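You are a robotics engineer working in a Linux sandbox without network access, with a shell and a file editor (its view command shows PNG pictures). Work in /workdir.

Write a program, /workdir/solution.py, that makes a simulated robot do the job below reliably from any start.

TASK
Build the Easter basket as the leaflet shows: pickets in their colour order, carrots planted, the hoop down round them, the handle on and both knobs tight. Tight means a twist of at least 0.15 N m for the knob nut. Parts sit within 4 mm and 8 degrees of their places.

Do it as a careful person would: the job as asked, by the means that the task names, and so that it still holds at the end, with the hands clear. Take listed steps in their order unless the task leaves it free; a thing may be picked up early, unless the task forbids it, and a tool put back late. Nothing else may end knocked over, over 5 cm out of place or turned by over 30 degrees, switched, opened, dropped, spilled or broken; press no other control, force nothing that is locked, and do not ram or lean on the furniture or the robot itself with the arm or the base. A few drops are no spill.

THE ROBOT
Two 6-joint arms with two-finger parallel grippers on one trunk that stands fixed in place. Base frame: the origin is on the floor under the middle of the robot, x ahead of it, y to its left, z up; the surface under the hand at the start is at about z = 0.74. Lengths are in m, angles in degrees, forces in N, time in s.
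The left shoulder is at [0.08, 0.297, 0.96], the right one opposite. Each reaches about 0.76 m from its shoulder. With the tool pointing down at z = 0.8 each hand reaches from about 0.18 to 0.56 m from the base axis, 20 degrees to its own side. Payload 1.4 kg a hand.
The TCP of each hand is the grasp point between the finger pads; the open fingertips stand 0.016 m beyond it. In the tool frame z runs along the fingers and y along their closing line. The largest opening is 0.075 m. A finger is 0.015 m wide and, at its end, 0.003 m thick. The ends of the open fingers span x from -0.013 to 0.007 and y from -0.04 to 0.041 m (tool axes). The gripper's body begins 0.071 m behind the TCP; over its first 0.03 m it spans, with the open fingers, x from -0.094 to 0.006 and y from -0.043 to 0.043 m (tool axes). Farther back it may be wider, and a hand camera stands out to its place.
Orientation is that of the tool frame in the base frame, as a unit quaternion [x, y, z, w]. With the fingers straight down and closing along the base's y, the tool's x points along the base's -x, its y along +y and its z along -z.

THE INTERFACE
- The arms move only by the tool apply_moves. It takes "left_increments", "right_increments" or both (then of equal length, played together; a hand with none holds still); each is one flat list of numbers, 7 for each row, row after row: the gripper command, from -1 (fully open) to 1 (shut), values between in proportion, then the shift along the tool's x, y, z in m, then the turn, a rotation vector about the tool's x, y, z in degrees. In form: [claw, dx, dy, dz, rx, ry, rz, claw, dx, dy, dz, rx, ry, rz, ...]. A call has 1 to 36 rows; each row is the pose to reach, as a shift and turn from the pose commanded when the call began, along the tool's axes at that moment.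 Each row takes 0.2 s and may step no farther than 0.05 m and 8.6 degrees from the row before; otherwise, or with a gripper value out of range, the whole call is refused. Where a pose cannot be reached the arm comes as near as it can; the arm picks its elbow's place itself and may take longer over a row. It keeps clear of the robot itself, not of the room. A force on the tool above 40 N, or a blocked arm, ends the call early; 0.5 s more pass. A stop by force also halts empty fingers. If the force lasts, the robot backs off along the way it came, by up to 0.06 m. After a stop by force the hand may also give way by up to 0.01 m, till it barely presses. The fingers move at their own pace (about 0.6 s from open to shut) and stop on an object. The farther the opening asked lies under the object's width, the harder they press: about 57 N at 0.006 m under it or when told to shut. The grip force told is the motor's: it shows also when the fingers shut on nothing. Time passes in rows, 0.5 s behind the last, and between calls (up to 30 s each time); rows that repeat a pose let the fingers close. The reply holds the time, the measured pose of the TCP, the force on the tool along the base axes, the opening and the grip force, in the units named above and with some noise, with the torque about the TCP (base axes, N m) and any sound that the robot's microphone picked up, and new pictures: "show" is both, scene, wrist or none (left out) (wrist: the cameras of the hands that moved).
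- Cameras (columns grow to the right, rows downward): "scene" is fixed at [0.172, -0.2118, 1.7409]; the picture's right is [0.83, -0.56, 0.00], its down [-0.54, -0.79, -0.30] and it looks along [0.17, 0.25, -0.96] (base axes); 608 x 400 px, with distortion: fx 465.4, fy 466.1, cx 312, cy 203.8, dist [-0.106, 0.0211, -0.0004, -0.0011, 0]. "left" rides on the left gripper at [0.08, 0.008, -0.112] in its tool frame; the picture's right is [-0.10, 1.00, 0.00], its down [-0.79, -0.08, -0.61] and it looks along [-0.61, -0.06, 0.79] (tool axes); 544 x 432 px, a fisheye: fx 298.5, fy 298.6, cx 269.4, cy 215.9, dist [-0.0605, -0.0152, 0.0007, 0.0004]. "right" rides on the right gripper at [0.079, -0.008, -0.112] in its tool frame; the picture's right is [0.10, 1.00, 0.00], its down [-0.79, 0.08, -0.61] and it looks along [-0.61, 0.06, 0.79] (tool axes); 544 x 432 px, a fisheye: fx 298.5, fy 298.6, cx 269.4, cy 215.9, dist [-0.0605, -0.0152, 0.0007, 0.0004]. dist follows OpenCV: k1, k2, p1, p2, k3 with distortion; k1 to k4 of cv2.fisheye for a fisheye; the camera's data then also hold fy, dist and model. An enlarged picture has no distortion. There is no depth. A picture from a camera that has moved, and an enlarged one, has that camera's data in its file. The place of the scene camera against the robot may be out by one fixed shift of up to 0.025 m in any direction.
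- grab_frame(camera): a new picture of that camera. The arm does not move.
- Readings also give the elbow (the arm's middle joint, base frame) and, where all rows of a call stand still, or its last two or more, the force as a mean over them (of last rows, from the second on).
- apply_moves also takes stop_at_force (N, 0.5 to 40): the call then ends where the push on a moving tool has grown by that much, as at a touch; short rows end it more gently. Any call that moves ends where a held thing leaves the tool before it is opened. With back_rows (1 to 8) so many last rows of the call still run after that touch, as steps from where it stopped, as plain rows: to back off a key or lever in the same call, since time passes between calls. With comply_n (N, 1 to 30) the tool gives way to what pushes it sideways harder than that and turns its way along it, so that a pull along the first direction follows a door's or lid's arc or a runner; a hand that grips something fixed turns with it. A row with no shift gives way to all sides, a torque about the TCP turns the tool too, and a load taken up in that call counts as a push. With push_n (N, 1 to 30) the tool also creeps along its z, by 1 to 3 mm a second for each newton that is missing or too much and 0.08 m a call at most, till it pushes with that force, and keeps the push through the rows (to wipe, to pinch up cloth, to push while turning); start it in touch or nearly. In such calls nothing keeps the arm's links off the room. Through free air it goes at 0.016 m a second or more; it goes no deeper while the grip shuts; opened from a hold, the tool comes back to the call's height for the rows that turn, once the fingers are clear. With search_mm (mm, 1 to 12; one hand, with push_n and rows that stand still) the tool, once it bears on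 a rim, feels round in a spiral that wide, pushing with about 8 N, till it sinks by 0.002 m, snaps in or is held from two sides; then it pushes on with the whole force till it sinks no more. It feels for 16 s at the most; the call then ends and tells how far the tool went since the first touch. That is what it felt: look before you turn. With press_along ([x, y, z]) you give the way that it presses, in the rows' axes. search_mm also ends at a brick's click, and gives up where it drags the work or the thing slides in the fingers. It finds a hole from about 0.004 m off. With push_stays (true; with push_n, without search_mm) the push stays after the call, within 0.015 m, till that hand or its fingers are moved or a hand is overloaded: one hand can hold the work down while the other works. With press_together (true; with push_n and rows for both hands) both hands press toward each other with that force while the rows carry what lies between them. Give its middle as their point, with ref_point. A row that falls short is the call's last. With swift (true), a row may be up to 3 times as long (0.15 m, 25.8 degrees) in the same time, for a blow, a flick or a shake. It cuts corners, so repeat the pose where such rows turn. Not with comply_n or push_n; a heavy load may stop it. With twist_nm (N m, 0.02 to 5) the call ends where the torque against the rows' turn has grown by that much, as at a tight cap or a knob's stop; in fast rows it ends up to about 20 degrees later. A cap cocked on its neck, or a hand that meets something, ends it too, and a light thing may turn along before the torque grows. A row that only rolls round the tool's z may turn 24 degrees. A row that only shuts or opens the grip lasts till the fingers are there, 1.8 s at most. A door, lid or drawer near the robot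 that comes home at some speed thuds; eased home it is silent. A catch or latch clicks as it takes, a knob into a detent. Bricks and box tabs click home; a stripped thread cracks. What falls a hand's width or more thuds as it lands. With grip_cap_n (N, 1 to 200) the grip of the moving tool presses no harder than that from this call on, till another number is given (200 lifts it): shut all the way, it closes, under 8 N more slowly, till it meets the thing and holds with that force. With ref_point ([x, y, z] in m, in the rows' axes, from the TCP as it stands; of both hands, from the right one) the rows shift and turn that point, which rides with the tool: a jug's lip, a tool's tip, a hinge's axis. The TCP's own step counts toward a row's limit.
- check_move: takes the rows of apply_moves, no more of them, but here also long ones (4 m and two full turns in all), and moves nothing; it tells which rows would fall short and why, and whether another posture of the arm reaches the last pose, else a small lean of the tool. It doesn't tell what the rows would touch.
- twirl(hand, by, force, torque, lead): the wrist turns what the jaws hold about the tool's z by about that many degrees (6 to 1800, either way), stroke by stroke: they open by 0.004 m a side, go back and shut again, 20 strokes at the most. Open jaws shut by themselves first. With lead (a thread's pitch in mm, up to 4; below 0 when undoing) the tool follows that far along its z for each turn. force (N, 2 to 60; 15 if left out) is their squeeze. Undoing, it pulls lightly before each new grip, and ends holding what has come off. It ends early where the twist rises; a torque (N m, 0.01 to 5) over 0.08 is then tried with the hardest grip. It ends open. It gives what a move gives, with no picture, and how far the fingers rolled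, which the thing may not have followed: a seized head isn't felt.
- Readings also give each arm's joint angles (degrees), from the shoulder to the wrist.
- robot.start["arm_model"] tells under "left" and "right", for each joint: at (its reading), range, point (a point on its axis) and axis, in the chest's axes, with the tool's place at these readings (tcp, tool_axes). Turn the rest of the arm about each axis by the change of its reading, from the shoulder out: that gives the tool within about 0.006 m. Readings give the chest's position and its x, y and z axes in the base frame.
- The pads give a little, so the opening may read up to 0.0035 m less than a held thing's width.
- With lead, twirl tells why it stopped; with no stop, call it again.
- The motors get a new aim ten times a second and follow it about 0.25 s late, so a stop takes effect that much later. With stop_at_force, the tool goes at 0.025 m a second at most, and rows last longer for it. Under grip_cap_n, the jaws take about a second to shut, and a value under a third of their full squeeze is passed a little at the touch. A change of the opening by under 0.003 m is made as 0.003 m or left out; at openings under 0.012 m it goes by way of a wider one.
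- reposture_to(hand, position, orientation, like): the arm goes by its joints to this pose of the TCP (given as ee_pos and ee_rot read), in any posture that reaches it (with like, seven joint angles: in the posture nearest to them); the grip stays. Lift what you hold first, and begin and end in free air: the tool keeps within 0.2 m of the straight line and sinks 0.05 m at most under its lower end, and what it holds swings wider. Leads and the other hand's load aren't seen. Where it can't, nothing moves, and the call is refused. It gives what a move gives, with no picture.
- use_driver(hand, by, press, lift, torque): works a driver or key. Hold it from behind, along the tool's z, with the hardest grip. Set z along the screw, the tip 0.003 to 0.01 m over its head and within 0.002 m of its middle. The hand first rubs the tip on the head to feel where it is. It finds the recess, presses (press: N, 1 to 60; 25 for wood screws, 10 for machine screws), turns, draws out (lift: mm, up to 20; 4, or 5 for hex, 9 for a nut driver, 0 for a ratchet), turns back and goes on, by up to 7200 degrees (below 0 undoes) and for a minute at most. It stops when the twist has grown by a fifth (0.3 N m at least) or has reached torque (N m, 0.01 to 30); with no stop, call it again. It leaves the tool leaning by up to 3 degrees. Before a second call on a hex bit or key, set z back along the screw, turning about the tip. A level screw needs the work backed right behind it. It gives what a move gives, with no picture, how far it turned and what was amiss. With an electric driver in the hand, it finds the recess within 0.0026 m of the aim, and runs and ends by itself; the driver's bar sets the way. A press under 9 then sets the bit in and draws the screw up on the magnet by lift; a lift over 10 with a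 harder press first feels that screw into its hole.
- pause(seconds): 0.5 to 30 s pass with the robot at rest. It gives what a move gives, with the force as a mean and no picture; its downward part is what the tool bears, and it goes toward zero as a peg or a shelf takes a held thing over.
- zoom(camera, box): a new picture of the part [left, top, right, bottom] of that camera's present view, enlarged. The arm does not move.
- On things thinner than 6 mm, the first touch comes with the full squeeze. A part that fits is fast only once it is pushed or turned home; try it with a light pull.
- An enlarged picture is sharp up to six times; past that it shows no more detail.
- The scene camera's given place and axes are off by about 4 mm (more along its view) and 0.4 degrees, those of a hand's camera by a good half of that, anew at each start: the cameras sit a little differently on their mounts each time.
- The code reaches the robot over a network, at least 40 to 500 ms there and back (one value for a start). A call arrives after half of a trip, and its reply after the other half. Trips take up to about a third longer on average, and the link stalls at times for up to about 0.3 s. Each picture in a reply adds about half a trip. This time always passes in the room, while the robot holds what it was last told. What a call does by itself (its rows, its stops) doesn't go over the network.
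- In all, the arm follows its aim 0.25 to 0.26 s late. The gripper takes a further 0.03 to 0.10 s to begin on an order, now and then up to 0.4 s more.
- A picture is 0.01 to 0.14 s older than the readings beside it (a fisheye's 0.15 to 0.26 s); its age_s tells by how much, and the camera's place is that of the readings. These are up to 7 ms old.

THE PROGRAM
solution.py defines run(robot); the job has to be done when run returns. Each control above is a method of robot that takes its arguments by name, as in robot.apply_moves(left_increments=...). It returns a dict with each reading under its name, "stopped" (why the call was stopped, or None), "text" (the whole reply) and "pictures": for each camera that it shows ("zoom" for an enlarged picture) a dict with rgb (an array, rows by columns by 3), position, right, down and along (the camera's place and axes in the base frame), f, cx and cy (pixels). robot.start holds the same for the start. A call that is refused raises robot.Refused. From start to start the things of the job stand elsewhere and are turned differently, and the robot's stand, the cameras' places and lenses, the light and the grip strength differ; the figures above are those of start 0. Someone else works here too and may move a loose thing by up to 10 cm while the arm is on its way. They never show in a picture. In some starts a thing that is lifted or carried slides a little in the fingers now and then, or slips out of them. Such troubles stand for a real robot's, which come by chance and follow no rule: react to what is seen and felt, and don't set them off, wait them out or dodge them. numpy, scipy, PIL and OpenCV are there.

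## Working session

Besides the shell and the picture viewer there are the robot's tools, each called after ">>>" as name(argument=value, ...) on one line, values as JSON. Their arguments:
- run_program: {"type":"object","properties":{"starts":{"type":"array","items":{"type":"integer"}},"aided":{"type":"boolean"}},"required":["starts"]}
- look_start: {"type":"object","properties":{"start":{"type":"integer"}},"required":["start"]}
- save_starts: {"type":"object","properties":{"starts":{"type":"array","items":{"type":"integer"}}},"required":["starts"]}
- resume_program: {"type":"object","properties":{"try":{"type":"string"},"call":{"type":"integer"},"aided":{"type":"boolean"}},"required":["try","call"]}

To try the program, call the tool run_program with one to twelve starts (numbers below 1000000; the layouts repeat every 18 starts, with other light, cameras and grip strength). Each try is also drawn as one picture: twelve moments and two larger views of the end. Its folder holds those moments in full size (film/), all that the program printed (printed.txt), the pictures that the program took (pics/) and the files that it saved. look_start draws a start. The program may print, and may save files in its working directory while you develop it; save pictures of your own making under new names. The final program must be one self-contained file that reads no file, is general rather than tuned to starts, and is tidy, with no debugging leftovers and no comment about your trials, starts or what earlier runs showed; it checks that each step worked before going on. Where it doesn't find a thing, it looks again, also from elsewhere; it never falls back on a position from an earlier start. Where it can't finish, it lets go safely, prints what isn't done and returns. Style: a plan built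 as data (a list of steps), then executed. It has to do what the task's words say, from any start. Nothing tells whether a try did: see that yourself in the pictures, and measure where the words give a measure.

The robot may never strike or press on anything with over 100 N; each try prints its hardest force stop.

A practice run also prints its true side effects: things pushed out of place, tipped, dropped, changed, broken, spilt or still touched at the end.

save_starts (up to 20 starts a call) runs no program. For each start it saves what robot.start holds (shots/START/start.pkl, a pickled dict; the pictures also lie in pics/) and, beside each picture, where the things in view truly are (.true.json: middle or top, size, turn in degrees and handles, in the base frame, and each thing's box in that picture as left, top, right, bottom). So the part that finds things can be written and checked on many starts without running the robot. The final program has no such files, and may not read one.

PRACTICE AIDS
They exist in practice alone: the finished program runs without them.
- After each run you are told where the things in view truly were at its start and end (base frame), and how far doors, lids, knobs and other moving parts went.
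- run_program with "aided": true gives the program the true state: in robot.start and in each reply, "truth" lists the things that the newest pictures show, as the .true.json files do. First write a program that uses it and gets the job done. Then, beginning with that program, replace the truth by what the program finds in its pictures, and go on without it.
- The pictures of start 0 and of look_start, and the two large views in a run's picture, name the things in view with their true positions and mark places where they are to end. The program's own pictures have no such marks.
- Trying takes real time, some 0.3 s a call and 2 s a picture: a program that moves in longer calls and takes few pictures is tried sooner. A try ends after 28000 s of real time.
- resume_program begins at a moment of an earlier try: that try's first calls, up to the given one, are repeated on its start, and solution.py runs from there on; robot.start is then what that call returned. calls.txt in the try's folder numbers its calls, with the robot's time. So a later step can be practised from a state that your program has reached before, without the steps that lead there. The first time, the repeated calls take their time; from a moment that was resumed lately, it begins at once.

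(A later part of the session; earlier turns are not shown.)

```bash
cd /workdir && cat src/d_arm.py src/e_belief.py src/f_hand.py
```

```text
# ---------------------------------------------------------------- the arms' geometry

SHOULDER_AT = {"left": np.array([0.06, 0.3, 0.96]), "right": np.array([0.06, -0.3, 0.96])}
UPPER_ARM, FOREARM, FOREARM_BEND = 0.264, np.hypot(0.245, 0.06), np.arctan2(0.245, 0.06) / DEG
WRIST_LINK, HAND_LENGTH, CRANK = 0.074, 0.1663, 0.044
JOINT_LOW = np.array([-140, -88, -180, -88, -88, -118])
JOINT_HIGH = np.array([140, 118, 175, 88, 88, 118])


def links(hand, q):
    """The frames of the six joints and of the tool, at joint angles q (degrees)."""
    steps = (pose(None, SHOULDER_AT[hand]) @ about("z", q[0]), shift(0.02) @ about("y", q[1]),
             shift(z=UPPER_ARM) @ about("y", q[2] - 90), shift(0.245, 0, 0.06) @ about("y", q[3] - 90),
             shift(z=-WRIST_LINK) @ about("x", q[4]), about("z", q[5]), shift(-CRANK, 0, -HAND_LENGTH) @ DOWN)
    return list(itertools.accumulate(steps, np.matmul))


def tool_at(hand, q):
    return links(hand, q)[-1]


def levers(hand, q):
    """The torque that each joint bears for a force and a moment at the TCP."""
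    *frames, tool = links(hand, q)
    axes = np.array([frame[:3, k] for frame, k in zip(frames, (2, 1, 1, 1, 0, 2))])
    return np.c_[np.cross(axes, tool[:3, 3] - np.array(frames)[:, :3, 3]), axes]


def joints_for(hand, tools):
    """Joint angles for one tool pose or a stack of them; too far a pose gives an overstretched elbow."""
    x, y, z, p = (tools[..., :3, k] for k in range(4))
    wrist = p - HAND_LENGTH * z - CRANK * x - SHOULDER_AT[hand]
    swing = np.arctan2(wrist[..., 1], wrist[..., 0])
    out = np.stack([np.cos(swing), np.sin(swing), 0 * swing], -1)
    side = np.stack([-np.sin(swing), np.cos(swing), 0 * swing], -1)
    pitch = np.arctan2(-(z * out).sum(-1), -z[..., 2])
    r = np.hypot(wrist[..., 0], wrist[..., 1]) - 0.02 + WRIST_LINK * np.sin(pitch)
    h = wrist[..., 2] + WRIST_LINK * np.cos(pitch)
    cosine = (r * r + h * h - UPPER_ARM ** 2 - FOREARM ** 2) / (2 * UPPER_ARM * FOREARM)
    bend = np.arccos(np.clip(cosine, -1, 1))
    shoulder = np.arctan2(r, h) - np.arctan2(FOREARM * np.sin(bend), UPPER_ARM + FOREARM * np.cos(bend))
    elbow = bend + (90 - FOREARM_BEND) * DEG
    q = [swing, shoulder, elbow - np.maximum(cosine - 1, 0), pitch + np.pi - shoulder - elbow,
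         np.arcsin(np.clip((z * side).sum(-1), -1, 1)), np.arctan2(-(x * side).sum(-1), (y * side).sum(-1))]
    return np.stack(q, -1) / DEG


def slack_of(q):
    """Degrees left to the nearest joint limit; toward the stretched elbow, 2 mm of reach count as a degree."""
    bend = (q[..., 2] - 90 + FOREARM_BEND) * DEG
    stretch = np.where(bend > 0, 1 - np.cos(bend), bend) * UPPER_ARM * FOREARM / (UPPER_ARM + FOREARM)
    return np.minimum(np.minimum(q - JOINT_LOW, JOINT_HIGH - q).min(-1), stretch / (2 * MM) - 0.6)


# ---------------------------------------------------------------- what is believed

def doubt(millimetres, degrees):
    """The covariance of a nudge, from its spreads along and about the three axes."""
    return np.diag(np.r_[np.broadcast_to(millimetres, 3) * MM, np.broadcast_to(degrees, 3) * DEG] ** 2)


def seen_from(a):
    """Turns a nudge of a frame into the nudge of the frame that rides on it at a."""
    back, (x, y, z) = a[:3, :3].T, a[:3, 3]
    return np.block([[back, back @ np.array([[0, z, -y], [-z, 0, x], [y, -x, 0]])], [np.zeros((3, 3)), back]])


def doubt_at(a, millimetres, degrees):
    """The same doubt of a frame, for the frame that rides on it at a."""
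    return seen_from(a) @ doubt(millimetres, degrees) @ seen_from(a).T


class Belief:
    """One Kalman filter over the errors of the arms, the cameras and all things."""

    def __init__(self):
        self.cover, self.members = np.zeros((0, 0)), []

    def enrol(self, member, cover):
        start = len(self.cover)
        self.cover = block_diag(self.cover, cover)
        self.members.append(member)
        return slice(start, len(self.cover))

    def relation(self, a, b):
        """The pose of b in a (None: the room), and how it hangs on the errors."""
        if a is None:
            return b.pose(), b.slope()
        place = inverse(a.pose()) @ b.pose()
        return place, b.slope() - seen_from(place) @ a.slope()

    def expect(self, a, b):
        place, slope = self.relation(a, b)
        return place, slope @ self.cover @ slope.T

    def learn(self, a, b, place, information, pull=np.zeros(6)):
        """Take in that b is at `place` in a."""
        total = np.zeros(len(self.cover))
        for _ in range(3):
            now, slope = self.relation(a, b)
            shared = self.cover @ slope.T
            gain = shared @ np.linalg.inv(information @ slope @ shared + np.eye(6))
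            step = gain @ (information @ (gap(now, place) + slope @ total) + pull) - total
            total += step
            for member in self.members:
                member.correct(step[member.block])
        self.cover = self.cover - gain @ information @ shared.T
        self.cover = (self.cover + self.cover.T) / 2


class Node:
    """A frame that is believed to be at `at` in its parent."""

    def __init__(self, belief, at, cover, parent=None):
        self.belief, self.at, self.parent = belief, at, parent
        self.block = belief.enrol(self, cover)

    def pose(self):
        return self.parent.pose() @ self.at if self.parent else self.at

    def slope(self):
        slope = seen_from(self.at) @ self.parent.slope() if self.parent else np.zeros((6, len(self.belief.cover)))
        slope[:, self.block] += np.eye(6)
        return slope

    def correct(self, step):
        self.at = nudged(self.at, step)

    def loosen(self, cover):
        self.belief.cover[self.block, self.block] += cover

    def put(self, parent, at, cover):
        self.parent, self.at = parent, at
        self.belief.cover[self.block] = self.belief.cover[:, self.block] = 0
        self.loosen(cover)

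    def pass_to(self, parent):
        """Ride on another parent from now on, without moving."""
        at, slope = self.belief.relation(parent, self)
        change = np.eye(len(self.belief.cover))
        change[self.block] = slope
        self.belief.cover = change @ self.belief.cover @ change.T
        self.parent, self.at = parent, at

    def rides_on(self, other):
        return self.parent is not None and (self.parent is other or self.parent.rides_on(other))


class Thing(Node):
    def __init__(self, belief, kind):
        super().__init__(belief, np.eye(4), np.zeros((6, 6)))
        self.kind, self.name = kind, kind.name
        self.found, self.seat = False, None

    @property
    def shape(self):
        pinched = self.name == "carrot" and isinstance(self.parent, Arm)
        return carrot_shape(round(self.parent.width * 2) / 2) if pinched else self.kind.shape

    def put(self, parent, at, cover):
        super().put(parent, at, cover)
        self.seat = None

    def loosen(self, cover):
        free = np.r_[np.ones(5), not self.kind.round]
        super().loosen(cover * free * free[:, None])

    def turn_round(self):
        """Swap the names of its two equal ends."""
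        signs = np.array([-1, -1, 1, -1, -1, 1])
        self.belief.cover[self.block] *= signs[:, None]
        self.belief.cover[:, self.block] *= signs
        self.at = self.at @ about("z", 180)

    def middle(self):
        return carry(self.pose(), self.shape.middle)

    def corners(self):
        return carry(self.pose(), self.shape.corners)

    def depth(self):
        """How far (mm) it must be lifted to be out of its seat."""
        return max(self.seat.levels, default=0) - self.seat.miss(self).height if self.seat else 0.0

    def unrest(self):
        """How it may have moved unnoticed: in the fingers, in its seat, or on the table."""
        if isinstance(self.parent, Arm):
            return doubt_at(self.at, (4, 0.5, 4), (1.5, 7, 1.5))
        if self.parent:
            return doubt((0.3, 0.3, 0.5), (5, 5, 1) if self.name == "carrot" else (3, 3, 1))
        return doubt_at(pose(self.at[:3, :3]), (6, 6, 0), (0, 0, 5))


class Arm:
    """Where the tool truly is, given the motors' readings: a model whose errors the pictures teach."""

    SPREADS = {"offset": np.array([1.5, 1.2, 1.5, 2.5, 2.5, 1.5]), "scale": np.full(6, 0.012),
               "sag": np.array([0, 0.1, 0.3, 0.5, 0.2, 0]), "backlash": np.full(6, 0.04),
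               "footing": np.r_[np.array([6, 4, 3]) * MM, np.array([0.35, 0.35, 0]) * DEG],
               "lean": np.array([0.5, 1.2, 0.3, 0.4, 1.0, 0.2]) * DEG,
               "hand": np.r_[np.full(3, 0.5 * MM), np.array([0.2, 0.2, 0.8]) * DEG],
               "slack": np.r_[np.full(3, 0.45 * MM), np.full(3, 0.13 * DEG)]}
    BACKLASH = np.array([0.16, 0.08, 0.04, 0.03, 0.07, 0.04])
    MIDDLE = np.array([0, 30, 75, 60, 0, 0])
    WEIGHTS = ((1, (0, 0, 0.13), 14), (2, (0.12, 0, 0.05), 10), (3, (0, 0, -0.05), 4.5), (4, (0, 0, 0), 4), (5, (0, 0, -0.07), 7))

    def __init__(self, belief, name, q):
        self.belief, self.name, self.parent = belief, name, None
        self.q, self.play, self.load = q, np.zeros(6), (np.zeros(3), 0.0)
        self.spread = np.array(list(self.SPREADS.values()))
        self.error = np.zeros(self.spread.size)
        self.block = belief.enrol(self, np.eye(self.spread.size))
        self._pose = self._slope = None

    def weight_on_joints(self, q):
        frames, torque = links(self.name, q), np.zeros(6)
        for link, point, weight in (*self.WEIGHTS, (6, *self.load)):
            place = carry(frames[link], point)
            for j in range(1, min(link, 4) + 1):
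                lever, axis = place - frames[j][:3, 3], frames[j][:3, 0 if j == 4 else 1]
                torque[j] += weight * (lever[0] * axis[1] - lever[1] * axis[0])
        return torque

    def truly(self, q, play, error=None, load=None):
        error = self.error if error is None else error
        load = self.weight_on_joints(q) if load is None else load
        offset, scale, sag, backlash, footing, lean, hand, slack = error.reshape(-1, 6) * self.spread
        frames = links(self.name, q + offset + scale * (q - self.MIDDLE) + sag * load - (self.BACKLASH + backlash) * play)
        tool = frames[-1]
        tool[:3, :3] = turn(frames[0][:3, :3] @ lean[:3] + lean[3:]) @ tool[:3, :3]
        foot = shift(*SHOULDER_AT[self.name])
        return nudged(nudged(foot, footing) @ inverse(foot) @ tool, hand + slack)

    def reading_for(self, target, play=np.zeros(6)):
        """The joint readings at which the tool is truly at the target."""
        told = target
        for _ in range(4):
            q = joints_for(self.name, told)
            told = tool_at(self.name, q) @ inverse(self.truly(q, play)) @ target
        return joints_for(self.name, told)

    def pose(self):
        if self._pose is None:
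            self._pose = self.truly(self.q, self.play)
        return self._pose

    def slope(self):
        if self._slope is None:
            load = self.weight_on_joints(self.q)
            self._slope = np.array([gap(self.pose(), self.truly(self.q, self.play, self.error + step, load)) / 1e-3
                                    for step in np.eye(len(self.error)) * 1e-3]).T
        slope = np.zeros((6, len(self.belief.cover)))
        slope[:, self.block] = self._slope
        return slope

    def correct(self, step):
        self.error, self._pose = self.error + step, None

    def rides_on(self, other):
        return False

    def moved_to(self, q):
        change = q - self.q
        kept = np.exp(-np.linalg.norm(change) / 12 - min(np.linalg.norm(change), 0.5) / 10)
        slack = slice(self.block.stop - 6, self.block.stop)
        self.belief.cover[slack] *= kept
        self.belief.cover[:, slack] *= kept
        self.belief.cover[slack, slack] += np.eye(6) * (1 - kept ** 2)
        self.error[-6:] *= kept
        self.q, self.play = q, np.clip(self.play + change / 0.15, -1, 1)
        self._pose = self._slope = None


# ---------------------------------------------------------------- moving

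class Trouble(Exception):
    """A step did not go as meant; it may be tried again."""


class Stopped(Trouble):
    """The robot ended a move early."""


def told_pose(reply, hand):
    return pose(Rotation.from_quat(reply[hand + "_ee_rot"]).as_matrix(), reply[hand + "_ee_pos"])


class Hand(Arm):
    """An arm with its gripper, led so that the friction of its joints is made up for."""

    FRICTION = np.array([0.25, 0.33, 0.48, 0.55, 0.49, 0.39])
    FRICTION_PER_LOAD = np.array([0, 0.06, 0, 0, 0, 0])
    STIFFNESS = np.array([80, 80, 80, 10, 10, 10]) * DEG

    def __init__(self, cell, name, reply):
        super().__init__(cell.belief, name, joints_for(name, told_pose(reply, name)))
        self.cell, self.aim, self.opening = cell, told_pose(reply, name), 75.0
        self.lead = np.array([-self.FRICTION, self.FRICTION]) + (0, -0.05, -0.15, 0, 0, 0)
        self.side = 1 if name == "left" else -1
        self.grasp, self.failures = None, 0
        self.read(reply)

    def read(self, reply):
        self.moved_to(joints_for(self.name, told_pose(reply, self.name)))
        self.width, self.squeeze = reply[self.name + "_width"] / MM, reply[self.name + "_grip_force"]
        self.force, self.moment = np.array(reply[self.name + "_force"]), np.array(reply[self.name + "_moment"])

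    def held(self):
        return next((t for t in self.cell.things if t.parent is self), None)

    def holds(self, grasp):
        return grasp.holding[0] < self.width < grasp.holding[1] and self.squeeze > 4

    def body(self, opening=None):
        parts = [(hand_shape(round(self.width if opening is None else opening)), np.eye(4))]
        return Body(parts + [(t.shape, inverse(self.pose()) @ t.pose()) for t in self.cell.riders(self)])

    def skin(self):
        """Points on the hand and round the forearm."""
        elbow, wrist = (frame[:3, 3] for frame in links(self.name, self.q)[2:4])
        forearm = np.linspace(elbow, wrist, 8)[:, None] + block((-1, 1), (-1, 1), (-1, 1)) * 25 * MM
        return np.vstack([carry(self.pose(), hand_shape(round(self.width)).skin), *forearm])

    def slack(self, tools):
        """Degrees left to the nearest joint limit at these true poses."""
        offset, footing = self.error.reshape(-1, 6)[[0, 4]] * self.spread[[0, 4]]
        return slack_of(joints_for(self.name, shift(*-footing[:3]) @ tools) - offset)

    def room(self, body, tool, cloud, enough=30 * MM, floor=TABLE):
        """How far the hand at that pose, and the end of its forearm, stay from the cloud and the table."""
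        frames = links(self.name, joints_for(self.name, tool))
        forearm = np.linspace(frames[3][:3, 3], frames[2][:3, 3], 6)[:3]
        near = cloud[cloud[:, 2] > forearm[:, 2].min() - 40 * MM - enough]
        apart = np.linalg.norm(near[:, None] - forearm, axis=-1).min(initial=1.0)
        return min(body.clearance(tool, cloud, enough, floor), apart - 40 * MM)

    def burden(self):
        """Where in tool axes the weight of what is held acts, and that weight."""
        solids = [(solid.weight, carry(inverse(self.pose()) @ t.pose(), solid.middle))
                  for t in self.cell.riders(self) for solid in t.shape.solids]
        total = sum(weight for weight, _ in solids)
        return sum((weight / total * at for weight, at in solids), np.zeros(3)), total

    def aims(self, path, press):
        """The commands that bring the joints through these readings, and the way each joint goes last."""
        self.load = middle, weight = self.burden()
        rest, way, aims = self.q.copy(), np.zeros(6), []
        for q, down in zip(path, np.broadcast_to(press, len(path))):
            moves = abs(q - rest) > 0.025
            way, rest = np.where(moves, np.sign(q - rest), way), np.where(moves, q, rest)
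            load = np.r_[0, 0, weight - down, np.cross(tool_at(self.name, q)[:3, :3] @ middle, (0, 0, weight))]
            strain = levers(self.name, q) @ load / self.STIFFNESS
            friction = (self.lead[1] - self.lead[0]) / 2 + self.FRICTION_PER_LOAD * abs(self.weight_on_joints(q))
            aims.append(tool_at(self.name, rest + strain + self.lead.mean(0) + way * friction))
        return aims, way

    def send(self, aims, opening=None, **options):
        """Command these poses, one row each."""
        todo, self.opening = list(aims), self.opening if opening is None else opening
        longest = np.array([0.048, 8.3 * DEG]) * (3 if options.get("swift") else 1)
        while todo:
            rows, last = [], np.zeros(6)
            while todo and len(rows) < 36 * 7 and np.linalg.norm(last[3:]) < 179 * DEG - longest[1]:
                step = gap(self.aim, todo[0])
                size = max(*np.linalg.norm((step - last).reshape(2, 3), axis=1) / longest, 1)
                last = last + (step - last) / size
                todo = todo if size > 1 else todo[1:]
                rows += [1 - self.opening / 37.5, *last[:3], *last[3:] / DEG]
            reply = self.cell.call("apply_moves", **{self.name + "_increments": [float(v) for v in rows]}, **options)
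            self.aim = nudged(self.aim, last)
            behind = np.linalg.norm(gap(self.aim, tool_at(self.name, self.q)).reshape(2, 3), axis=1)
            if reply["stopped"] or "short" in reply["text"] or (behind > (70 * MM, 15 * DEG)).any():
                self.aim = tool_at(self.name, self.q)
                if "commanded pose is now" not in reply["text"]:
                    self.begin_anew()
                raise Stopped(f"the {self.name} arm stopped: {reply['stopped'] or 'it fell short'}")

    def begin_anew(self):
        """Make the present pose the commanded one."""
        turned = Rotation.from_matrix(self.aim[:3, :3]).as_quat()
        self.cell.call("reposture_to", hand=self.name, position=self.aim[:3, 3].tolist(), orientation=turned.tolist())

    def follow(self, path, opening=None, free=False, press=0.0, **options):
        """Go through these joint readings, pressing down with a force; in free air, learn from what is missing at the end."""
        if slack_of(np.array(path)).min() < min(-2, slack_of(self.q) - 0.5):
            raise Trouble("out of reach")
        (aims, way), moved = self.aims(path, press), abs(path[-1] - self.q) > 0.5
        self.send(aims, opening, **options)
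        if abs(path[-1] - self.q).max() > 8:
            self.ease()
            raise Stopped(f"the {self.name} arm is held back")
        if free:
            self.lead += np.clip(path[-1] - self.q, -0.4, 0.4) * moved * np.where([way < 0, way > 0], 0.3, 0.1)

    def line(self, target, stride):
        """Joint readings along a straight line to a true pose, that far apart."""
        start = self.pose()
        step = gap(start, target)
        n = int(max(np.linalg.norm(step[:3]), np.linalg.norm(step[3:]) * 0.15) / stride) + 1
        play = np.clip(self.play + (self.reading_for(target, self.play) - self.q) / 0.15, -1, 1)
        return [self.reading_for(blend(start, target, k / n), play) for k in range(1, n + 1)]

    def sweep(self, tools, **options):
        """Go through these true poses, one to a row."""
        path, play = [self.q], self.play
        for tool in tools:
            play = np.clip(play + (self.reading_for(tool, play) - path[-1]) / 0.15, -1, 1)
            path.append(self.reading_for(tool, play))
        self.follow(path[1:], **options)

    def glide(self, target, stride=6 * MM, free=False, **options):
        self.follow(self.line(target, stride), free=free, **options)

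    def grip(self, opening, **options):
        self.send([self.aim], opening, **options)

    def ease(self):
        """Stop pressing on whatever is touched."""
        self.follow([self.q])

    def raised(self, tool, height):
        """That much higher, with the fingers swung outward or inward as far as the reach asks."""
        out = unit((tool[:3, 3] - SHOULDER_AT[self.name]) * (1, 1, 0))
        tools = np.array([pose(turn(np.cross(out, (0, 0, a * DEG))) @ tool[:3, :3], tool[:3, 3] + (0, 0, height))
                          for a in sorted(range(-30, 70, 2), key=abs)])
        slack = self.slack(tools)
        return tools[np.argmax(slack >= min(3, slack.max()))]

    def detours(self, target):
        """Lists of poses by which the hand might get to the target, the plainest first."""
        start, rng = self.pose(), np.random.default_rng(0)
        ends = sorted((start[2, 3], target[2, 3]))
        yield [target]
        for top in (ends[0] + 0.03, ends[0] + 0.06, *(ends[1] + np.array([0.02, 0.04, 0.07, 0.1, 0.13, 0.16, 0.2]))):
            up, down = ([self.raised(end, h) for h in np.linspace(0, top - end[2, 3], int((top - end[2, 3]) / 0.03) + 2)[1:]]
                        if top > end[2, 3] else [] for end in (start, target))
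            yield up + down[::-1] + [target]
        for _ in range(150):
            up, down = ([self.raised(shift(*aside * part) @ end, rise * part) for part in (0.3, 1)]
                        for end, aside, rise in zip((start, target), rng.normal(size=(2, 2)) * 0.04, rng.uniform(0.03, 0.2, 2)))
            yield up + down[::-1] + [target]

    def route(self, target, opening=None):
        """Joint readings, one to a row, of a way to the target that keeps clear of everything."""
        body, cloud = self.body(max(self.width, opening or 0)), self.cell.cloud(self)
        ends = [(end[:3, 3], self.room(body, end, cloud)) for end in (self.pose(), target)]
        swing = max(0.12, np.linalg.norm(body.corners[body.corners[:, 2] > -0.05], axis=1).max())

        def rows(widening, vias):
            path, here = [], self.q
            for via in vias:
                there, part = self.reading_for(via), 0.0
                if slack_of(there) < -1.5:
                    return None
                sweep = np.linalg.norm(gap(tool_at(self.name, here), tool_at(self.name, there)).reshape(2, 3), axis=1) @ (1, swing)
                while part < 1:
                    tool = self.truly(here + (there - here) * part, self.play)
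                    room = self.room(body, tool, cloud, 50 * MM)
                    if room < min(14 * MM, *(min(0.7 * c, c) - MM + widening * np.linalg.norm(tool[:3, 3] - p) for p, c in ends)):
                        return None
                    part = min(1, part + min(max(0.8 * room, 6 * MM) / (sweep + 1e-6), 7 / (abs(there - here).max() + 1e-6)))
                    path.append(here + (there - here) * part)
                here = there
            return path

        ways = (rows(widening, vias) for widening in (0.15, 0.07, 0.02) for vias in self.detours(target))
        path = next(filter(None, ways), None)
        if path is None:
            raise Trouble("no free way")
        return path

    def travel(self, target, opening=None):
        path = self.route(target, opening)
        self.follow(path + path[-1:], opening, free=True)

    def park(self):
        rest = shift(0.25, 0.45 * self.side, 1.0) @ grasp_frame(30 * self.side)
        if np.linalg.norm(gap(self.pose(), rest)[:3]) > 0.05:
            self.travel(rest)
```

```bash
cd /workdir && cat src/g_cell.py src/h_plan.py src/i_job.py
```

```text
# ---------------------------------------------------------------- looking

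SMALL = 0.12


class Cell:
    """The robot, its cameras and the things before it."""

    def __init__(self, robot):
        self.robot, self.belief, self.things, self.kinds = robot, Belief(), [], kinds()
        self.hands = {name: Hand(self, name, robot.start) for name in HANDS}
        self.lenses = {name: Lens(picture) for name, picture in robot.start["pictures"].items()}
        self.balance = {name: table_tone(picture) for name, picture in robot.start["pictures"].items()}
        self.mounts = {name: inverse(told_pose(robot.start, name)) @ self.lenses[name].told for name in HANDS}
        self.cameras = {name: Node(self.belief, self.mounts[name], doubt(2.2, 0.25), self.hands[name]) for name in HANDS}
        self.cameras["scene"] = Node(self.belief, self.lenses["scene"].told, doubt(15, 0.5))
        self.trunk, self.backdrop = self.add("trunk"), self.add("backdrop")
        self.trunk.found, self.ground = True, np.zeros((0, 2))

    def add(self, kind):
        self.things.append(Thing(self.belief, self.kinds[kind]))
        return self.things[-1]

    def call(self, method, **arguments):
        try:
            reply = getattr(self.robot, method)(**arguments)
        except self.robot.Refused as refusal:
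            raise Trouble(f"{method} was refused: {refusal}") from None
        for name, hand in self.hands.items():
            if name + "_force" in reply:
                hand.read(reply)
        return reply

    def riders(self, node):
        return [thing for thing in self.things if thing.rides_on(node)]

    def scenery(self, without):
        """Surface points of all things, less one and what rides on it."""
        return np.vstack([carry(t.pose(), t.shape.skin) for t in self.things
                          if t.found and t is not without and not t.rides_on(without)])

    def cloud(self, hand):
        """Surface points of all that stands in this hand's way."""
        return np.vstack([self.scenery(hand)] + [other.skin() for other in self.hands.values() if other is not hand])

    def note_ground(self, *things):
        """Where a part of the kit has stood is free table; the leaflet stands behind all of that."""
        self.ground = np.vstack([self.ground] + [t.corners()[:, :2] for t in things])
        self.backdrop.at, self.backdrop.found = shift(self.ground[:, 0].max() + 18 * MM, 0, TABLE), True

    def view(self, camera, points=None):
        """A new picture, enlarged on these points of the room if any are given."""
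        if points is None:
            picture = self.call("grab_frame", camera=camera)["pictures"][camera]
        else:
            lens = self.lenses[camera]
            pixels = lens.project(carry(inverse(self.cameras[camera].pose()), points))
            half = np.clip(np.ptp(pixels, axis=0).max() / 2 + 10, 46, 150)
            middle = np.clip((pixels.min(0) + pixels.max(0)) / 2, half, lens.size - half)
            picture = self.call("zoom", camera=camera, box=[int(v) for v in (*middle - half, *middle + half)])["pictures"]["zoom"]
        view = View(camera, picture, self.balance[camera])
        if camera in self.hands:
            self.hands[camera].moved_to(joints_for(camera, view.told @ inverse(self.mounts[camera])))
        return view

    def screens(self, camera, node):
        """The things that may hide a node from a camera at that pose."""
        return [(t.shape, inverse(node.pose() if t.rides_on(node) else camera) @ t.pose(), t.rides_on(node))
                for t in self.things if (t.found or t.rides_on(node)) and t not in (node, self.backdrop)]

    def fit(self, view, node, shape, spread):
        camera = self.cameras[view.camera].pose()
        hands = [(hand_shape(round(h.width)), inverse(camera) @ h.pose(), False) for h in self.hands.values() if h is not node]
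        return track(view, shape, inverse(camera) @ node.pose(), spread + doubt(0.15, 0.1), self.screens(camera, node) + hands)

    def accept(self, view, node, fit):
        """Learn from a fit, though hardly the slant of a standing carrot or the distance of a small thing in the fingers."""
        floor = doubt(0.08, 0.06)
        if node.name == "carrot" and node.seat:
            floor = floor + doubt_at(at_mm(z=-75), 0.3, (8, 8, 0))
        if node.parent is self.hands.get(view.camera, self) and node.shape.size < SMALL:
            sight = unit(inverse(fit.place)[:3, 3])
            vague = np.array([np.r_[sight * 15 * MM, 0, 0, 0], np.r_[0, 0, 0, np.cross(sight, (0, 0, 10 * DEG))]])
            floor = floor + vague.T @ vague
        soften = np.linalg.inv(np.eye(6) + fit.information @ floor)
        self.belief.learn(self.cameras[view.camera], node, fit.place, soften @ fit.information, soften @ fit.pull)

    def measure(self, view, thing):
        """Learn a thing's pose from a view. False if it is not about where it is believed, None if it is out of sight."""
        expected, spread = self.belief.expect(self.cameras[view.camera], thing)
        fit = self.fit(view, thing, thing.shape, spread)
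        if fit.count < (15 if fit.seen > 0.1 else 40) or np.trace(spread[:3, :3]) > (thing.shape.size / 2) ** 2:
            return None
        if fit.share < 0.85:
            wider = self.fit(view, thing, thing.shape, spread + thing.unrest())
            fit = wider if wider.share > fit.share + 0.06 and wider.count > 0.6 * fit.count else fit
        if fit.fair < 0.7:
            votes = [self.measure(view, rider) for rider in self.riders(thing) if rider.found]
            return None if votes.count(True) > votes.count(False) + 1 else False
        if fit.share < 0.45:
            return None
        if fit.surprise(expected, spread + doubt(0.15, 0.1), thing.unrest()) > 14:
            if fit.count < 35:
                return None
            thing.loosen(thing.unrest())
        self.accept(view, thing, fit)
        return True

    def measure_fingers(self, view):
        hand = self.hands[view.camera]
        fit = self.fit(view, hand, hand_shape(round(hand.width)), self.belief.expect(self.cameras[view.camera], hand)[1])
        if fit.share > 0.7:
            self.accept(view, hand, fit)

    def overlaps(self, thing):
        """Whether the thing is believed to be where another one is."""
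        body = Body([(thing.shape, np.eye(4))])
        others = [carry(t.pose(), t.shape.skin) for t in self.things
                  if t.found and t not in (thing, self.backdrop, self.trunk, thing.parent) and not t.rides_on(thing)]
        twins = [t for t in self.things if t.found and t is not thing and t.kind is thing.kind]
        return (any(np.linalg.norm(t.middle() - thing.middle()) < 12 * MM for t in twins)
                or bool(others) and body.clearance(thing.pose(), np.vstack(others), floor=0) < -6 * MM)

    def spot(self, view, thing, allowed, rests, seats=()):
        """Look for a thing all over a view: on the table, and in these seats or part of the way into them."""
        def suppose(seat, at):
            if seat:
                thing.put(seat.host, at, doubt((0.4, 0.4, 3 if at[2, 3] > seat.at[2, 3] else 0), 0))
                thing.loosen(thing.unrest())
            else:
                thing.put(None, at, doubt_at(pose(at[:3, :3]), (60, 60, 0.2), (0.05, 0.05, 30)))
            thing.seat = seat
            return self.belief.expect(camera, thing)

        camera, best, before = self.cameras[view.camera], (0.74, None), thing.pose()
        guesses = [(None, max(at @ thing.kind.variants, key=lambda turned: (turned * before)[:3, :3].sum()))
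                   for at in likely_poses(view, camera.pose(), thing.kind, rests, allowed)]
        guesses += [(seat, seat.at @ at_mm(z=z)) for seat in seats if seat.host.found for z in np.arange(0, max(seat.levels), 6)]
        for seat, at in guesses:
            expected, spread = suppose(seat, at)
            fit = self.fit(view, thing, thing.shape, spread if seat else doubt_at(pose(at[:3, :3]), (4, 4, 6), (1.5, 1.5, 4)))
            merit = fit.share * min(1, 0.5 + fit.seen) + 0.04 * bool(seat) - 0.02 * bool(seat and at[2, 3] > seat.at[2, 3])
            if (fit.count >= 25 and merit > best[0] and not self.overlaps(thing)
                    and fit.surprise(expected, spread, doubt(100, 30)) < 30):
                best = merit, fit, seat, at
        thing.put(None, before, np.zeros((6, 6)))
        if best[1]:
            suppose(*best[2:])
            self.accept(view, thing, best[1])
            thing.found = True
        return thing.found


# ---------------------------------------------------------------- choosing hands, grasps and stops on the way

Miss = collections.namedtuple("Miss", "x y height lean turn")


class Seat:
    """A pose in a host (None: the room) to which a thing is lowered.

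    `levels` are the heights above it (mm) at which the thing passes an edge, `release` the one at which it is let go,
    `marks` the points of the thing that must meet their holes or posts, `watched` whether the other hand looks on,
    and `spin` the degrees by which the thing is then turned clockwise.
    """

    def __init__(self, host, at, levels=(), release=0.0, marks=((0, 0, 0),), watched=False, spin=0, kind=None):
        self.host, self.at, self.levels, self.release = host, at, levels, release
        self.marks, self.watched, self.spin, self.kind = np.array(marks, float), watched, spin, kind
        self.hover, self.leeway = max(levels, default=0) + 16, 3.3 if host and not release else 6.5
        self.failures = 0

    def pose(self):
        return self.host.pose() @ self.at if self.host else self.at

    def miss(self, thing):
        """How far the thing is off, in mm and degrees."""
        off = inverse(self.pose()) @ thing.pose()
        turned = wrapped(yaw_of(off), 360 / len(thing.kind.variants)) * (not thing.kind.round)
        return Miss(*off[:3, 3] / MM, lean_of(off), turned)

    def has(self, thing):
        miss, off = self.miss(thing), np.linalg.norm(thing.middle() - carry(self.pose(), thing.shape.middle))
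        return thing.seat is self and np.linalg.norm(miss[:3]) < 3.5 and off < 4 * MM and np.hypot(miss.lean, miss.turn) < 7.5

    def next_aim(self, blocked):
        """The offset (x, y, turn) at which the thing will likeliest go in, given those at which it did not."""
        def near(a, b):
            d = (a[:, None] - b)[..., None]
            x, y, _ = self.marks.T * DEG
            return np.hypot(d[..., 0, :] - d[..., 2, :] * y, d[..., 1, :] + d[..., 2, :] * x).max(-1) < 0.6

        if not blocked:
            return np.zeros(3)
        offsets = np.random.default_rng(0).normal(size=(900, 3)) * (1, 1, 0.4 * (len(self.marks) > 1))
        offsets *= 0.6 + 0.04 * len(blocked)
        return offsets[np.argmax(near(offsets, offsets) @ 0.25 ** near(offsets, np.array(blocked)).sum(1))]


HAND_CORNERS = np.array([(x, y * s, z, 1000) for s in (-1, 1) for x, y, z in (
    (6, 16, 16), (-3, 16, 16), (-21, 18, -4), (-96, 43, -47), (6, 43, -60), (104, 24, -114), (-82, 27, -205))]).T * MM


def reach_costs(hand, seats, grasps, variants, margin=2.5):
    """How ill each grasp suits the arm at each seat, in each of the thing's equal turns; infinite if not at all."""
    poses = np.array([at_mm(z=seat.release) @ seat.pose() for seat in seats])
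    tools = poses[:, None, None] @ (variants @ np.array([g.at for g in grasps])[:, None])
    above = np.array([at_mm(z=seat.hover - seat.release) for seat in seats])[:, None, None] @ tools
    behind = tools @ np.array([at_mm(z=-g.approach) for g in grasps])[:, None]
    slack = np.min([hand.slack(t) for t in (tools, above, behind)], 0)
    cost = np.array([g.cost for g in grasps])[:, None] + (2.5, 6) @ np.exp(-np.maximum(slack, 0)[..., None, :] / ((6,), (2.5,)))
    cost = np.where((slack > margin) & ((tools[..., 2, :] @ HAND_CORNERS).min(-1) > TABLE - 0.5 * MM), cost, np.inf)
    for k, seat in enumerate(seats):
        if seat.spin:
            cost[k] = np.max([np.roll(cost[k], n, -1) for n in range(seat.spin * len(variants) // 360 + 1)], 0)
    return cost


def narrowness(room_of, cloud, place, seat, grasp, variant):
    """How ill the nearness of the cloud suits a hand that comes to a thing at a place, turns it there and goes."""
    tool = place @ variant @ grasp.at
    room = room_of(open_hand(round(grasp.width)), tool, cloud, 10 * MM, floor=-1)
    for near in (tool, tool @ at_mm(z=-grasp.approach / 2), tool @ at_mm(z=-grasp.approach),
                 *(at_mm(z=h) @ tool for h in np.arange(seat.hover - seat.release, 0, -20)),
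                 *(place @ about("z", -a) @ variant @ grasp.at for a in range(seat.spin, 0, -15))):
        room = min(room, room_of(open_hand(round(grasp.open)), near, cloud, 10 * MM, floor=-1))
        if room < 1.5 * MM:
            return np.inf
    return 5 * (1 - room / (10 * MM)) ** 2


def crowding(cell, hand, thing, seat, grasp, variant, cloud):
    """How ill a grasp suits the surroundings of a seat: how near it comes to them, and how much they hide."""
    place = at_mm(z=seat.release) @ seat.pose()
    riders = [carry(place @ inverse(thing.pose()) @ t.pose(), t.shape.skin) for t in cell.riders(thing)]
    cost = narrowness(hand.room, np.vstack([cloud, *riders]), place, seat, grasp, variant)
    if cost == np.inf:
        return cost
    camera = at_mm(z=8) @ place @ variant @ grasp.at @ cell.mounts[hand.name]
    screens = [screen for screen in cell.screens(camera, thing) if not screen[2]]
    outline = Outline(cell.lenses[hand.name], thing.shape, inverse(camera) @ at_mm(z=8) @ place, screens, 1)
    return cost + 6 * max(0.85 - outline.count / max(outline.whole, 1), 0)


@functools.lru_cache(maxsize=None)
def open_hand(opening):
    return Body([(hand_shape(opening), np.eye(4))])


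def plan_moves(cell, thing, goal, stops):
    """The cheapest way to get a thing to its goal: its cost, and (seat, hand, grasp, variant) for each take and put."""
    hands, laden = list(cell.hands.values()), bool(cell.riders(thing))
    grasps = [grasp for grasp in thing.kind.grasps if not (laden and grasp.rough)]
    variants = thing.kind.variants[:1 if laden else None]
    seats = [Seat(None, thing.pose(), [thing.depth()]), goal, *stops]
    costs = np.stack([reach_costs(hand, seats, grasps, variants) for hand in hands], 1)
    if thing.parent in hands:
        grasps.append(copy.copy(thing.parent.grasp))
        grasps[-1].at, grasps[-1].cost = inverse(thing.at), 0.0
        held = [reach_costs(hand, seats, grasps[-1:], variants, 0 if hand is thing.parent else np.inf) for hand in hands]
        costs = np.concatenate([costs, np.stack(held, 1)], 2)
        costs[0] = np.inf
        costs[0, hands.index(thing.parent), -1, 0] = 0
        costs[1, :, -1] += 5 * thing.parent.failures
    costs[1] += np.array([3.0 * bool(g.rough and goal.host) for g in grasps])[:, None]
    costs[2:] += np.array([2.0 * bool(seat.kind) + 5 * seat.failures for seat in stops]).reshape(-1, 1, 1, 1)
    checked, cloud = costs == 0, cell.scenery(thing)
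    for distrust in np.linspace(0.2, 20, 2500):
        hoped = costs + distrust * ~checked
        best = hoped.min(-1).reshape(len(seats), -1)
        to_go = np.where(np.arange(len(seats)) == 1, 0, np.inf)
        for _ in range(4):
            holding = (best + to_go[:, None]).min(0)
            to_go[2:] = (best[2:] + holding).min(1) + 7
        total, here, moves = (best[0] + holding).min(), 0, []
        if not np.isfinite(total):
            break
        while here != 1 and len(moves) < 10:
            way = (best[here] + holding).argmin()
            there = (best[:, way] + to_go).argmin()
            moves += [(s, *divmod(way, len(grasps))) for s in (here, there)]
            here = there
        moves = [(*move, hoped[move].argmin()) for move in moves]
        if all(checked[move] for move in moves):
            return total, [(seats[s], hands[h], grasps[g], variants[v]) for s, h, g, v in moves]
        for s, h, g, v in {move for move in moves if not checked[move]}:
            costs[s, h, g, v] += crowding(cell, hands[h], thing, seats[s], grasps[g], variants[v], cloud)
            checked[s, h, g, v] = True
    return np.inf, []


def plan_touch(cell, thing, grasps, spin=0):
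    """The best way to work on a thing that stays in its seat: the cost, the hand, the grasp and the variant."""
    hands, variants, cloud = list(cell.hands.values()), thing.kind.variants, cell.scenery(thing)
    seat, best = Seat(thing.seat.host, thing.seat.at, spin=spin), (np.inf, None, None, None)
    costs = np.array([reach_costs(hand, [seat], grasps, variants)[0] for hand in hands])
    for h, g, v in zip(*np.unravel_index(np.argsort(costs, None)[:80], costs.shape)):
        if costs[h, g, v] < best[0]:
            cost = costs[h, g, v] + crowding(cell, hands[h], thing, seat, grasps[g], variants[v], cloud)
            best = min(best, (cost, hands[h], grasps[g], variants[v]), key=lambda way: way[0])
    return best


def table_room(cell, without=(), taken=()):
    """For each cell of AREA, how far it is from the things, from outlines that are taken, and from unknown table."""
    def filled(points):
        image = np.zeros(AREA.shape[:2], np.uint8)
        return cv2.fillConvexPoly(image, cv2.convexHull(np.stack(cell_of(points)[::-1], -1).astype(np.int32)), 1)

    free = cv2.dilate(filled(cell.ground), np.ones((9, 9), np.uint8))
    standing = [t for t in cell.things if t.found and t.kind.paint not in ("trunk", "leaflet") and t.parent is None]
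    for points in [t.corners() for t in standing if t not in without] + list(taken):
        free[filled(points) > 0] = 0
    return cv2.distanceTransform(free, cv2.DIST_L2, 5) * GRID


def resting_places(room, kind, rest, stride, turns):
    """Poses all over the table in which a thing could rest, and the room that each leaves round it."""
    footprint = np.unique(np.rint(carry(rest, kind.shape.skin)[:, :2] / (2 * GRID)), axis=0) * 2 * GRID
    spots = AREA[::stride, ::stride][room[::stride, ::stride] > 0]
    poses = [lying(x, y, yaw) @ rest for yaw in turns for x, y in spots]
    left = [room[cell_of(spots[:, None] + footprint @ about("z", yaw)[:2, :2].T)].min(1) for yaw in turns]
    return np.array(poses), np.concatenate(left)


# ---------------------------------------------------------------- the work

class Lost(Trouble):
    """A thing is not where it was believed to be."""

    def __init__(self, thing):
        super().__init__(f"the {thing.name} is not where it was")
        thing.found = False


SEATED = doubt((0.4, 0.4, 0.4), (1.5, 1.5, 1.0))
LOOKOUTS = ((0.30, 0.23, 0, -5), (0.30, 0.04, -15, -5), (0.42, 0.12, -10, 12))
SPARE_LOOKOUTS = ((0.36, 0.30, -60, 10), (0.34, -0.02, 30, 10), (0.45, 0.2, -90, 20), (0.27, 0.12, -70, 0))
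KIT_AREA = (abs(AREA - (0.42, -0.04)) < (0.29, 0.42)).all(-1)


class Finder:
    """Finds the things of the kit, at first and whenever one has got away."""

    def __init__(self, robot):
        self.cell = cell = Cell(robot)
        self.hands = list(cell.hands.values())
        self.loose = [cell.add(kind) for kind in ("base", "picket rack", "carrot rack", "hoop", "handle", "knob nut", "knob nut")]
        self.base, self.picket_rack, self.carrot_rack = self.loose[:3]
        self.pickets = [cell.add(colour + " picket") for colour in COLOURS * 2]
        self.carrots = [cell.add("carrot") for _ in RACK_HOLES]
        self.rack_slots = [Seat(self.picket_rack, at, [12.7]) for at in RACK_SLOTS]
        self.rack_holes = [Seat(self.carrot_rack, at, [12.7]) for at in RACK_HOLES]
        self.goals = []
        for thing, seat in zip(self.pickets + self.carrots, self.rack_slots + self.rack_holes):
            self.settle(thing, seat)

    @staticmethod
    def settle(thing, seat, offset=np.eye(4)):
        thing.put(seat.host, seat.at @ offset, SEATED)
        thing.seat = seat

    def partner(self, hand):
        return self.hands[hand is self.hands[0]]

    def rise(self, hand):
        """Straight up, till the hand and what it holds are above the whole kit."""
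        low = carry(hand.pose(), hand.body().corners)[:, 2].min()
        for height in np.diff(np.linspace(0, max(TABLE + 0.2 - low, 0), 3)):
            if height > 5 * MM:
                hand.glide(hand.raised(hand.pose(), height), 12 * MM)

    def scene_views(self, middles, size):
        for hand in self.hands:
            self.rise(hand)
            hand.park()
        for middle in middles:
            yield self.cell.view("scene", np.r_[middle[:2], TABLE] + ring(size / 2, 0))

    def lookout_views(self, lookouts, hands):
        for hand in hands:
            for x, y, yaw, tilt in lookouts:
                tool = shift(x, y * hand.side, 0.97) @ grasp_frame(yaw * hand.side, tilt)
                try:
                    hand.travel(hand.raised(tool, 0.07 * bool(hand.held())), None if hand.held() else 75)
                except Trouble:
                    continue
                yield self.wide_view(hand)
            hand.park()

    def wide_view(self, hand):
        view = self.cell.view(hand.name)
        if not hand.held():
            self.cell.measure_fingers(view)
        return view

    def colours_in(self, view):
        """How much of each colour a view shows at the top of each picket in the rack."""
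        back = inverse(self.cell.cameras[view.camera].pose())
        tops = np.array([carry(back @ seat.pose(), block((-6, 0, 6), (0,), (68, 74, 80)) * MM) for seat in self.rack_slots])
        return np.array([(sampled(view.painted(c), view.project(tops)) * view.shows(tops)).mean(1) for c in COLOURS * 2])

    def survey(self):
        """Find everything, and let both arms learn their errors from it."""
        cell, colours = self.cell, np.zeros((8, 8))
        views = itertools.chain(self.scene_views([(0.42, y) for y in (0.15, -0.03, -0.21)], 0.5),
                                self.lookout_views(LOOKOUTS, self.hands[::-1]), [None],
                                self.lookout_views(SPARE_LOOKOUTS, self.hands))
        for view in views:
            order = linear_sum_assignment(-colours)[1]
            if view is None and all(t.found for t in self.loose) and colours[range(8), order].min() > 0.7:
                break
            for thing in sorted(self.loose, key=lambda t: not t.found) if view else ():
                if thing.found:
                    cell.measure(view, thing)
                elif cell.spot(view, thing, KIT_AREA, thing.kind.rests[:1]):
                    for rider in cell.things:
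                        rider.found |= rider.rides_on(thing)
            if view and self.picket_rack.found:
                colours += self.colours_in(view)
        for hand in self.hands:
            hand.park()
        missing = [t.name for t in self.loose if not t.found]
        if missing:
            raise Trouble("not found: " + ", ".join(missing))
        for picket, slot in zip(self.pickets, order):
            self.settle(picket, self.rack_slots[slot])
        cell.note_ground(*self.loose)

    def free_seats(self, thing):
        """The empty slots or holes that the thing would go into."""
        family = next((group for group in (self.pickets, self.carrots) if thing in group), [thing])
        seats = self.rack_slots if thing in self.pickets else self.rack_holes if thing in self.carrots else []
        seats = seats + [goal for goal in self.goals if goal.kind in [t.kind for t in family]]
        return [seat for seat in seats if self.occupant(seat) in (None, thing)]

    def occupant(self, seat):
        return next((thing for thing in self.cell.things if thing.seat is seat), None)

    def near_views(self, point):
        for hand in self.hands:
            if np.linalg.norm((hand.pose()[:3, 3] - point)[:2]) < 0.25:
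                self.rise(hand)
                yield self.wide_view(hand)

    def locate(self, thing):
        """Find a thing again that is not where it was."""
        cell, last = self.cell, thing.middle()
        thing.put(None, thing.pose(), np.zeros((6, 6)))
        allowed = np.linalg.norm(AREA - last[:2], axis=-1) < 0.3
        hands = sorted(self.hands, key=lambda hand: -hand.side * last[1])
        for view in itertools.chain(self.near_views(last), self.scene_views([last], 0.36),
                                    self.lookout_views(LOOKOUTS + SPARE_LOOKOUTS, hands)):
            self.measure_all(view)
            if cell.spot(view, thing, allowed, thing.kind.rests, self.free_seats(thing)):
                if thing in self.loose and not thing.seat:
                    cell.note_ground(thing)
                return
        raise Trouble(f"the {thing.name} is nowhere to be seen")

    def measure_all(self, view, first=()):
        """Measure these things and then all that stand on the table; returns what came of the first."""
        seen = [self.cell.measure(view, thing) for thing in first]
        for thing in self.loose:
            if thing.found and thing.parent is None and thing not in first:
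                self.cell.measure(view, thing)
        return seen

    def call_witness(self, worker, marks, keep_out=np.zeros((0, 3))):
        """Bring the idle hand to where its camera sees the marks from another side; None if there is no such place."""
        hand = self.partner(worker)
        if hand.held():
            return None
        middle, cloud, options = marks.mean(0), np.vstack([self.cell.cloud(hand), keep_out]), []
        things = cKDTree(self.cell.cloud(worker))
        first = unit((middle - self.cell.cameras[worker.name].pose()[:3, 3]) * (1, 1, 0))
        for yaw, dip, distance in itertools.product(range(0, 360, 15), (15, 25, 35, 45), (0.25, 0.3, 0.35, 0.42)):
            sight = (about("z", yaw) @ about("y", dip))[:3, 0]
            eye, frame = middle - distance * sight, grasp_frame(yaw, 68 - dip)
            tool = shift(*eye) @ frame @ shift(*-self.cell.mounts[hand.name][:3, 3])
            options.append((abs(sight @ first) + dip / 80 + 2 * distance, eye, tool))
        slack = hand.slack(np.array([tool for _, _, tool in options]))
        for _, eye, tool in sorted(itertools.compress(options, slack > 4), key=lambda option: option[0]):
            rays = np.linspace(marks + (eye - marks) * 0.12, middle + (eye - middle) * 0.5, 30).reshape(-1, 3)
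            if (hand.room(open_hand(75), tool, cloud, 50 * MM) > 45 * MM and things.query(rays)[0].min() > 12 * MM
                    and worker.room(open_hand(round(worker.width)), worker.pose(), rays) > 5 * MM):
                with contextlib.suppress(Trouble):
                    hand.travel(tool, 75)
                    return hand
        return None

    def look(self, hand, *things, marks=None):
        """Measure things with a hand's camera, enlarged on the marks if there are any. Raises if one is gone."""
        things, seen = [thing for thing in things if thing], [None]
        if marks is not None:
            view = self.cell.view(hand.name, marks)
            seen = [self.cell.measure(view, thing) for thing in things]
        if marks is None or False in seen:
            seen = self.measure_all(self.wide_view(hand), things)
        if False in seen:
            raise Lost(things[seen.index(False)])
        return all(seen)
```

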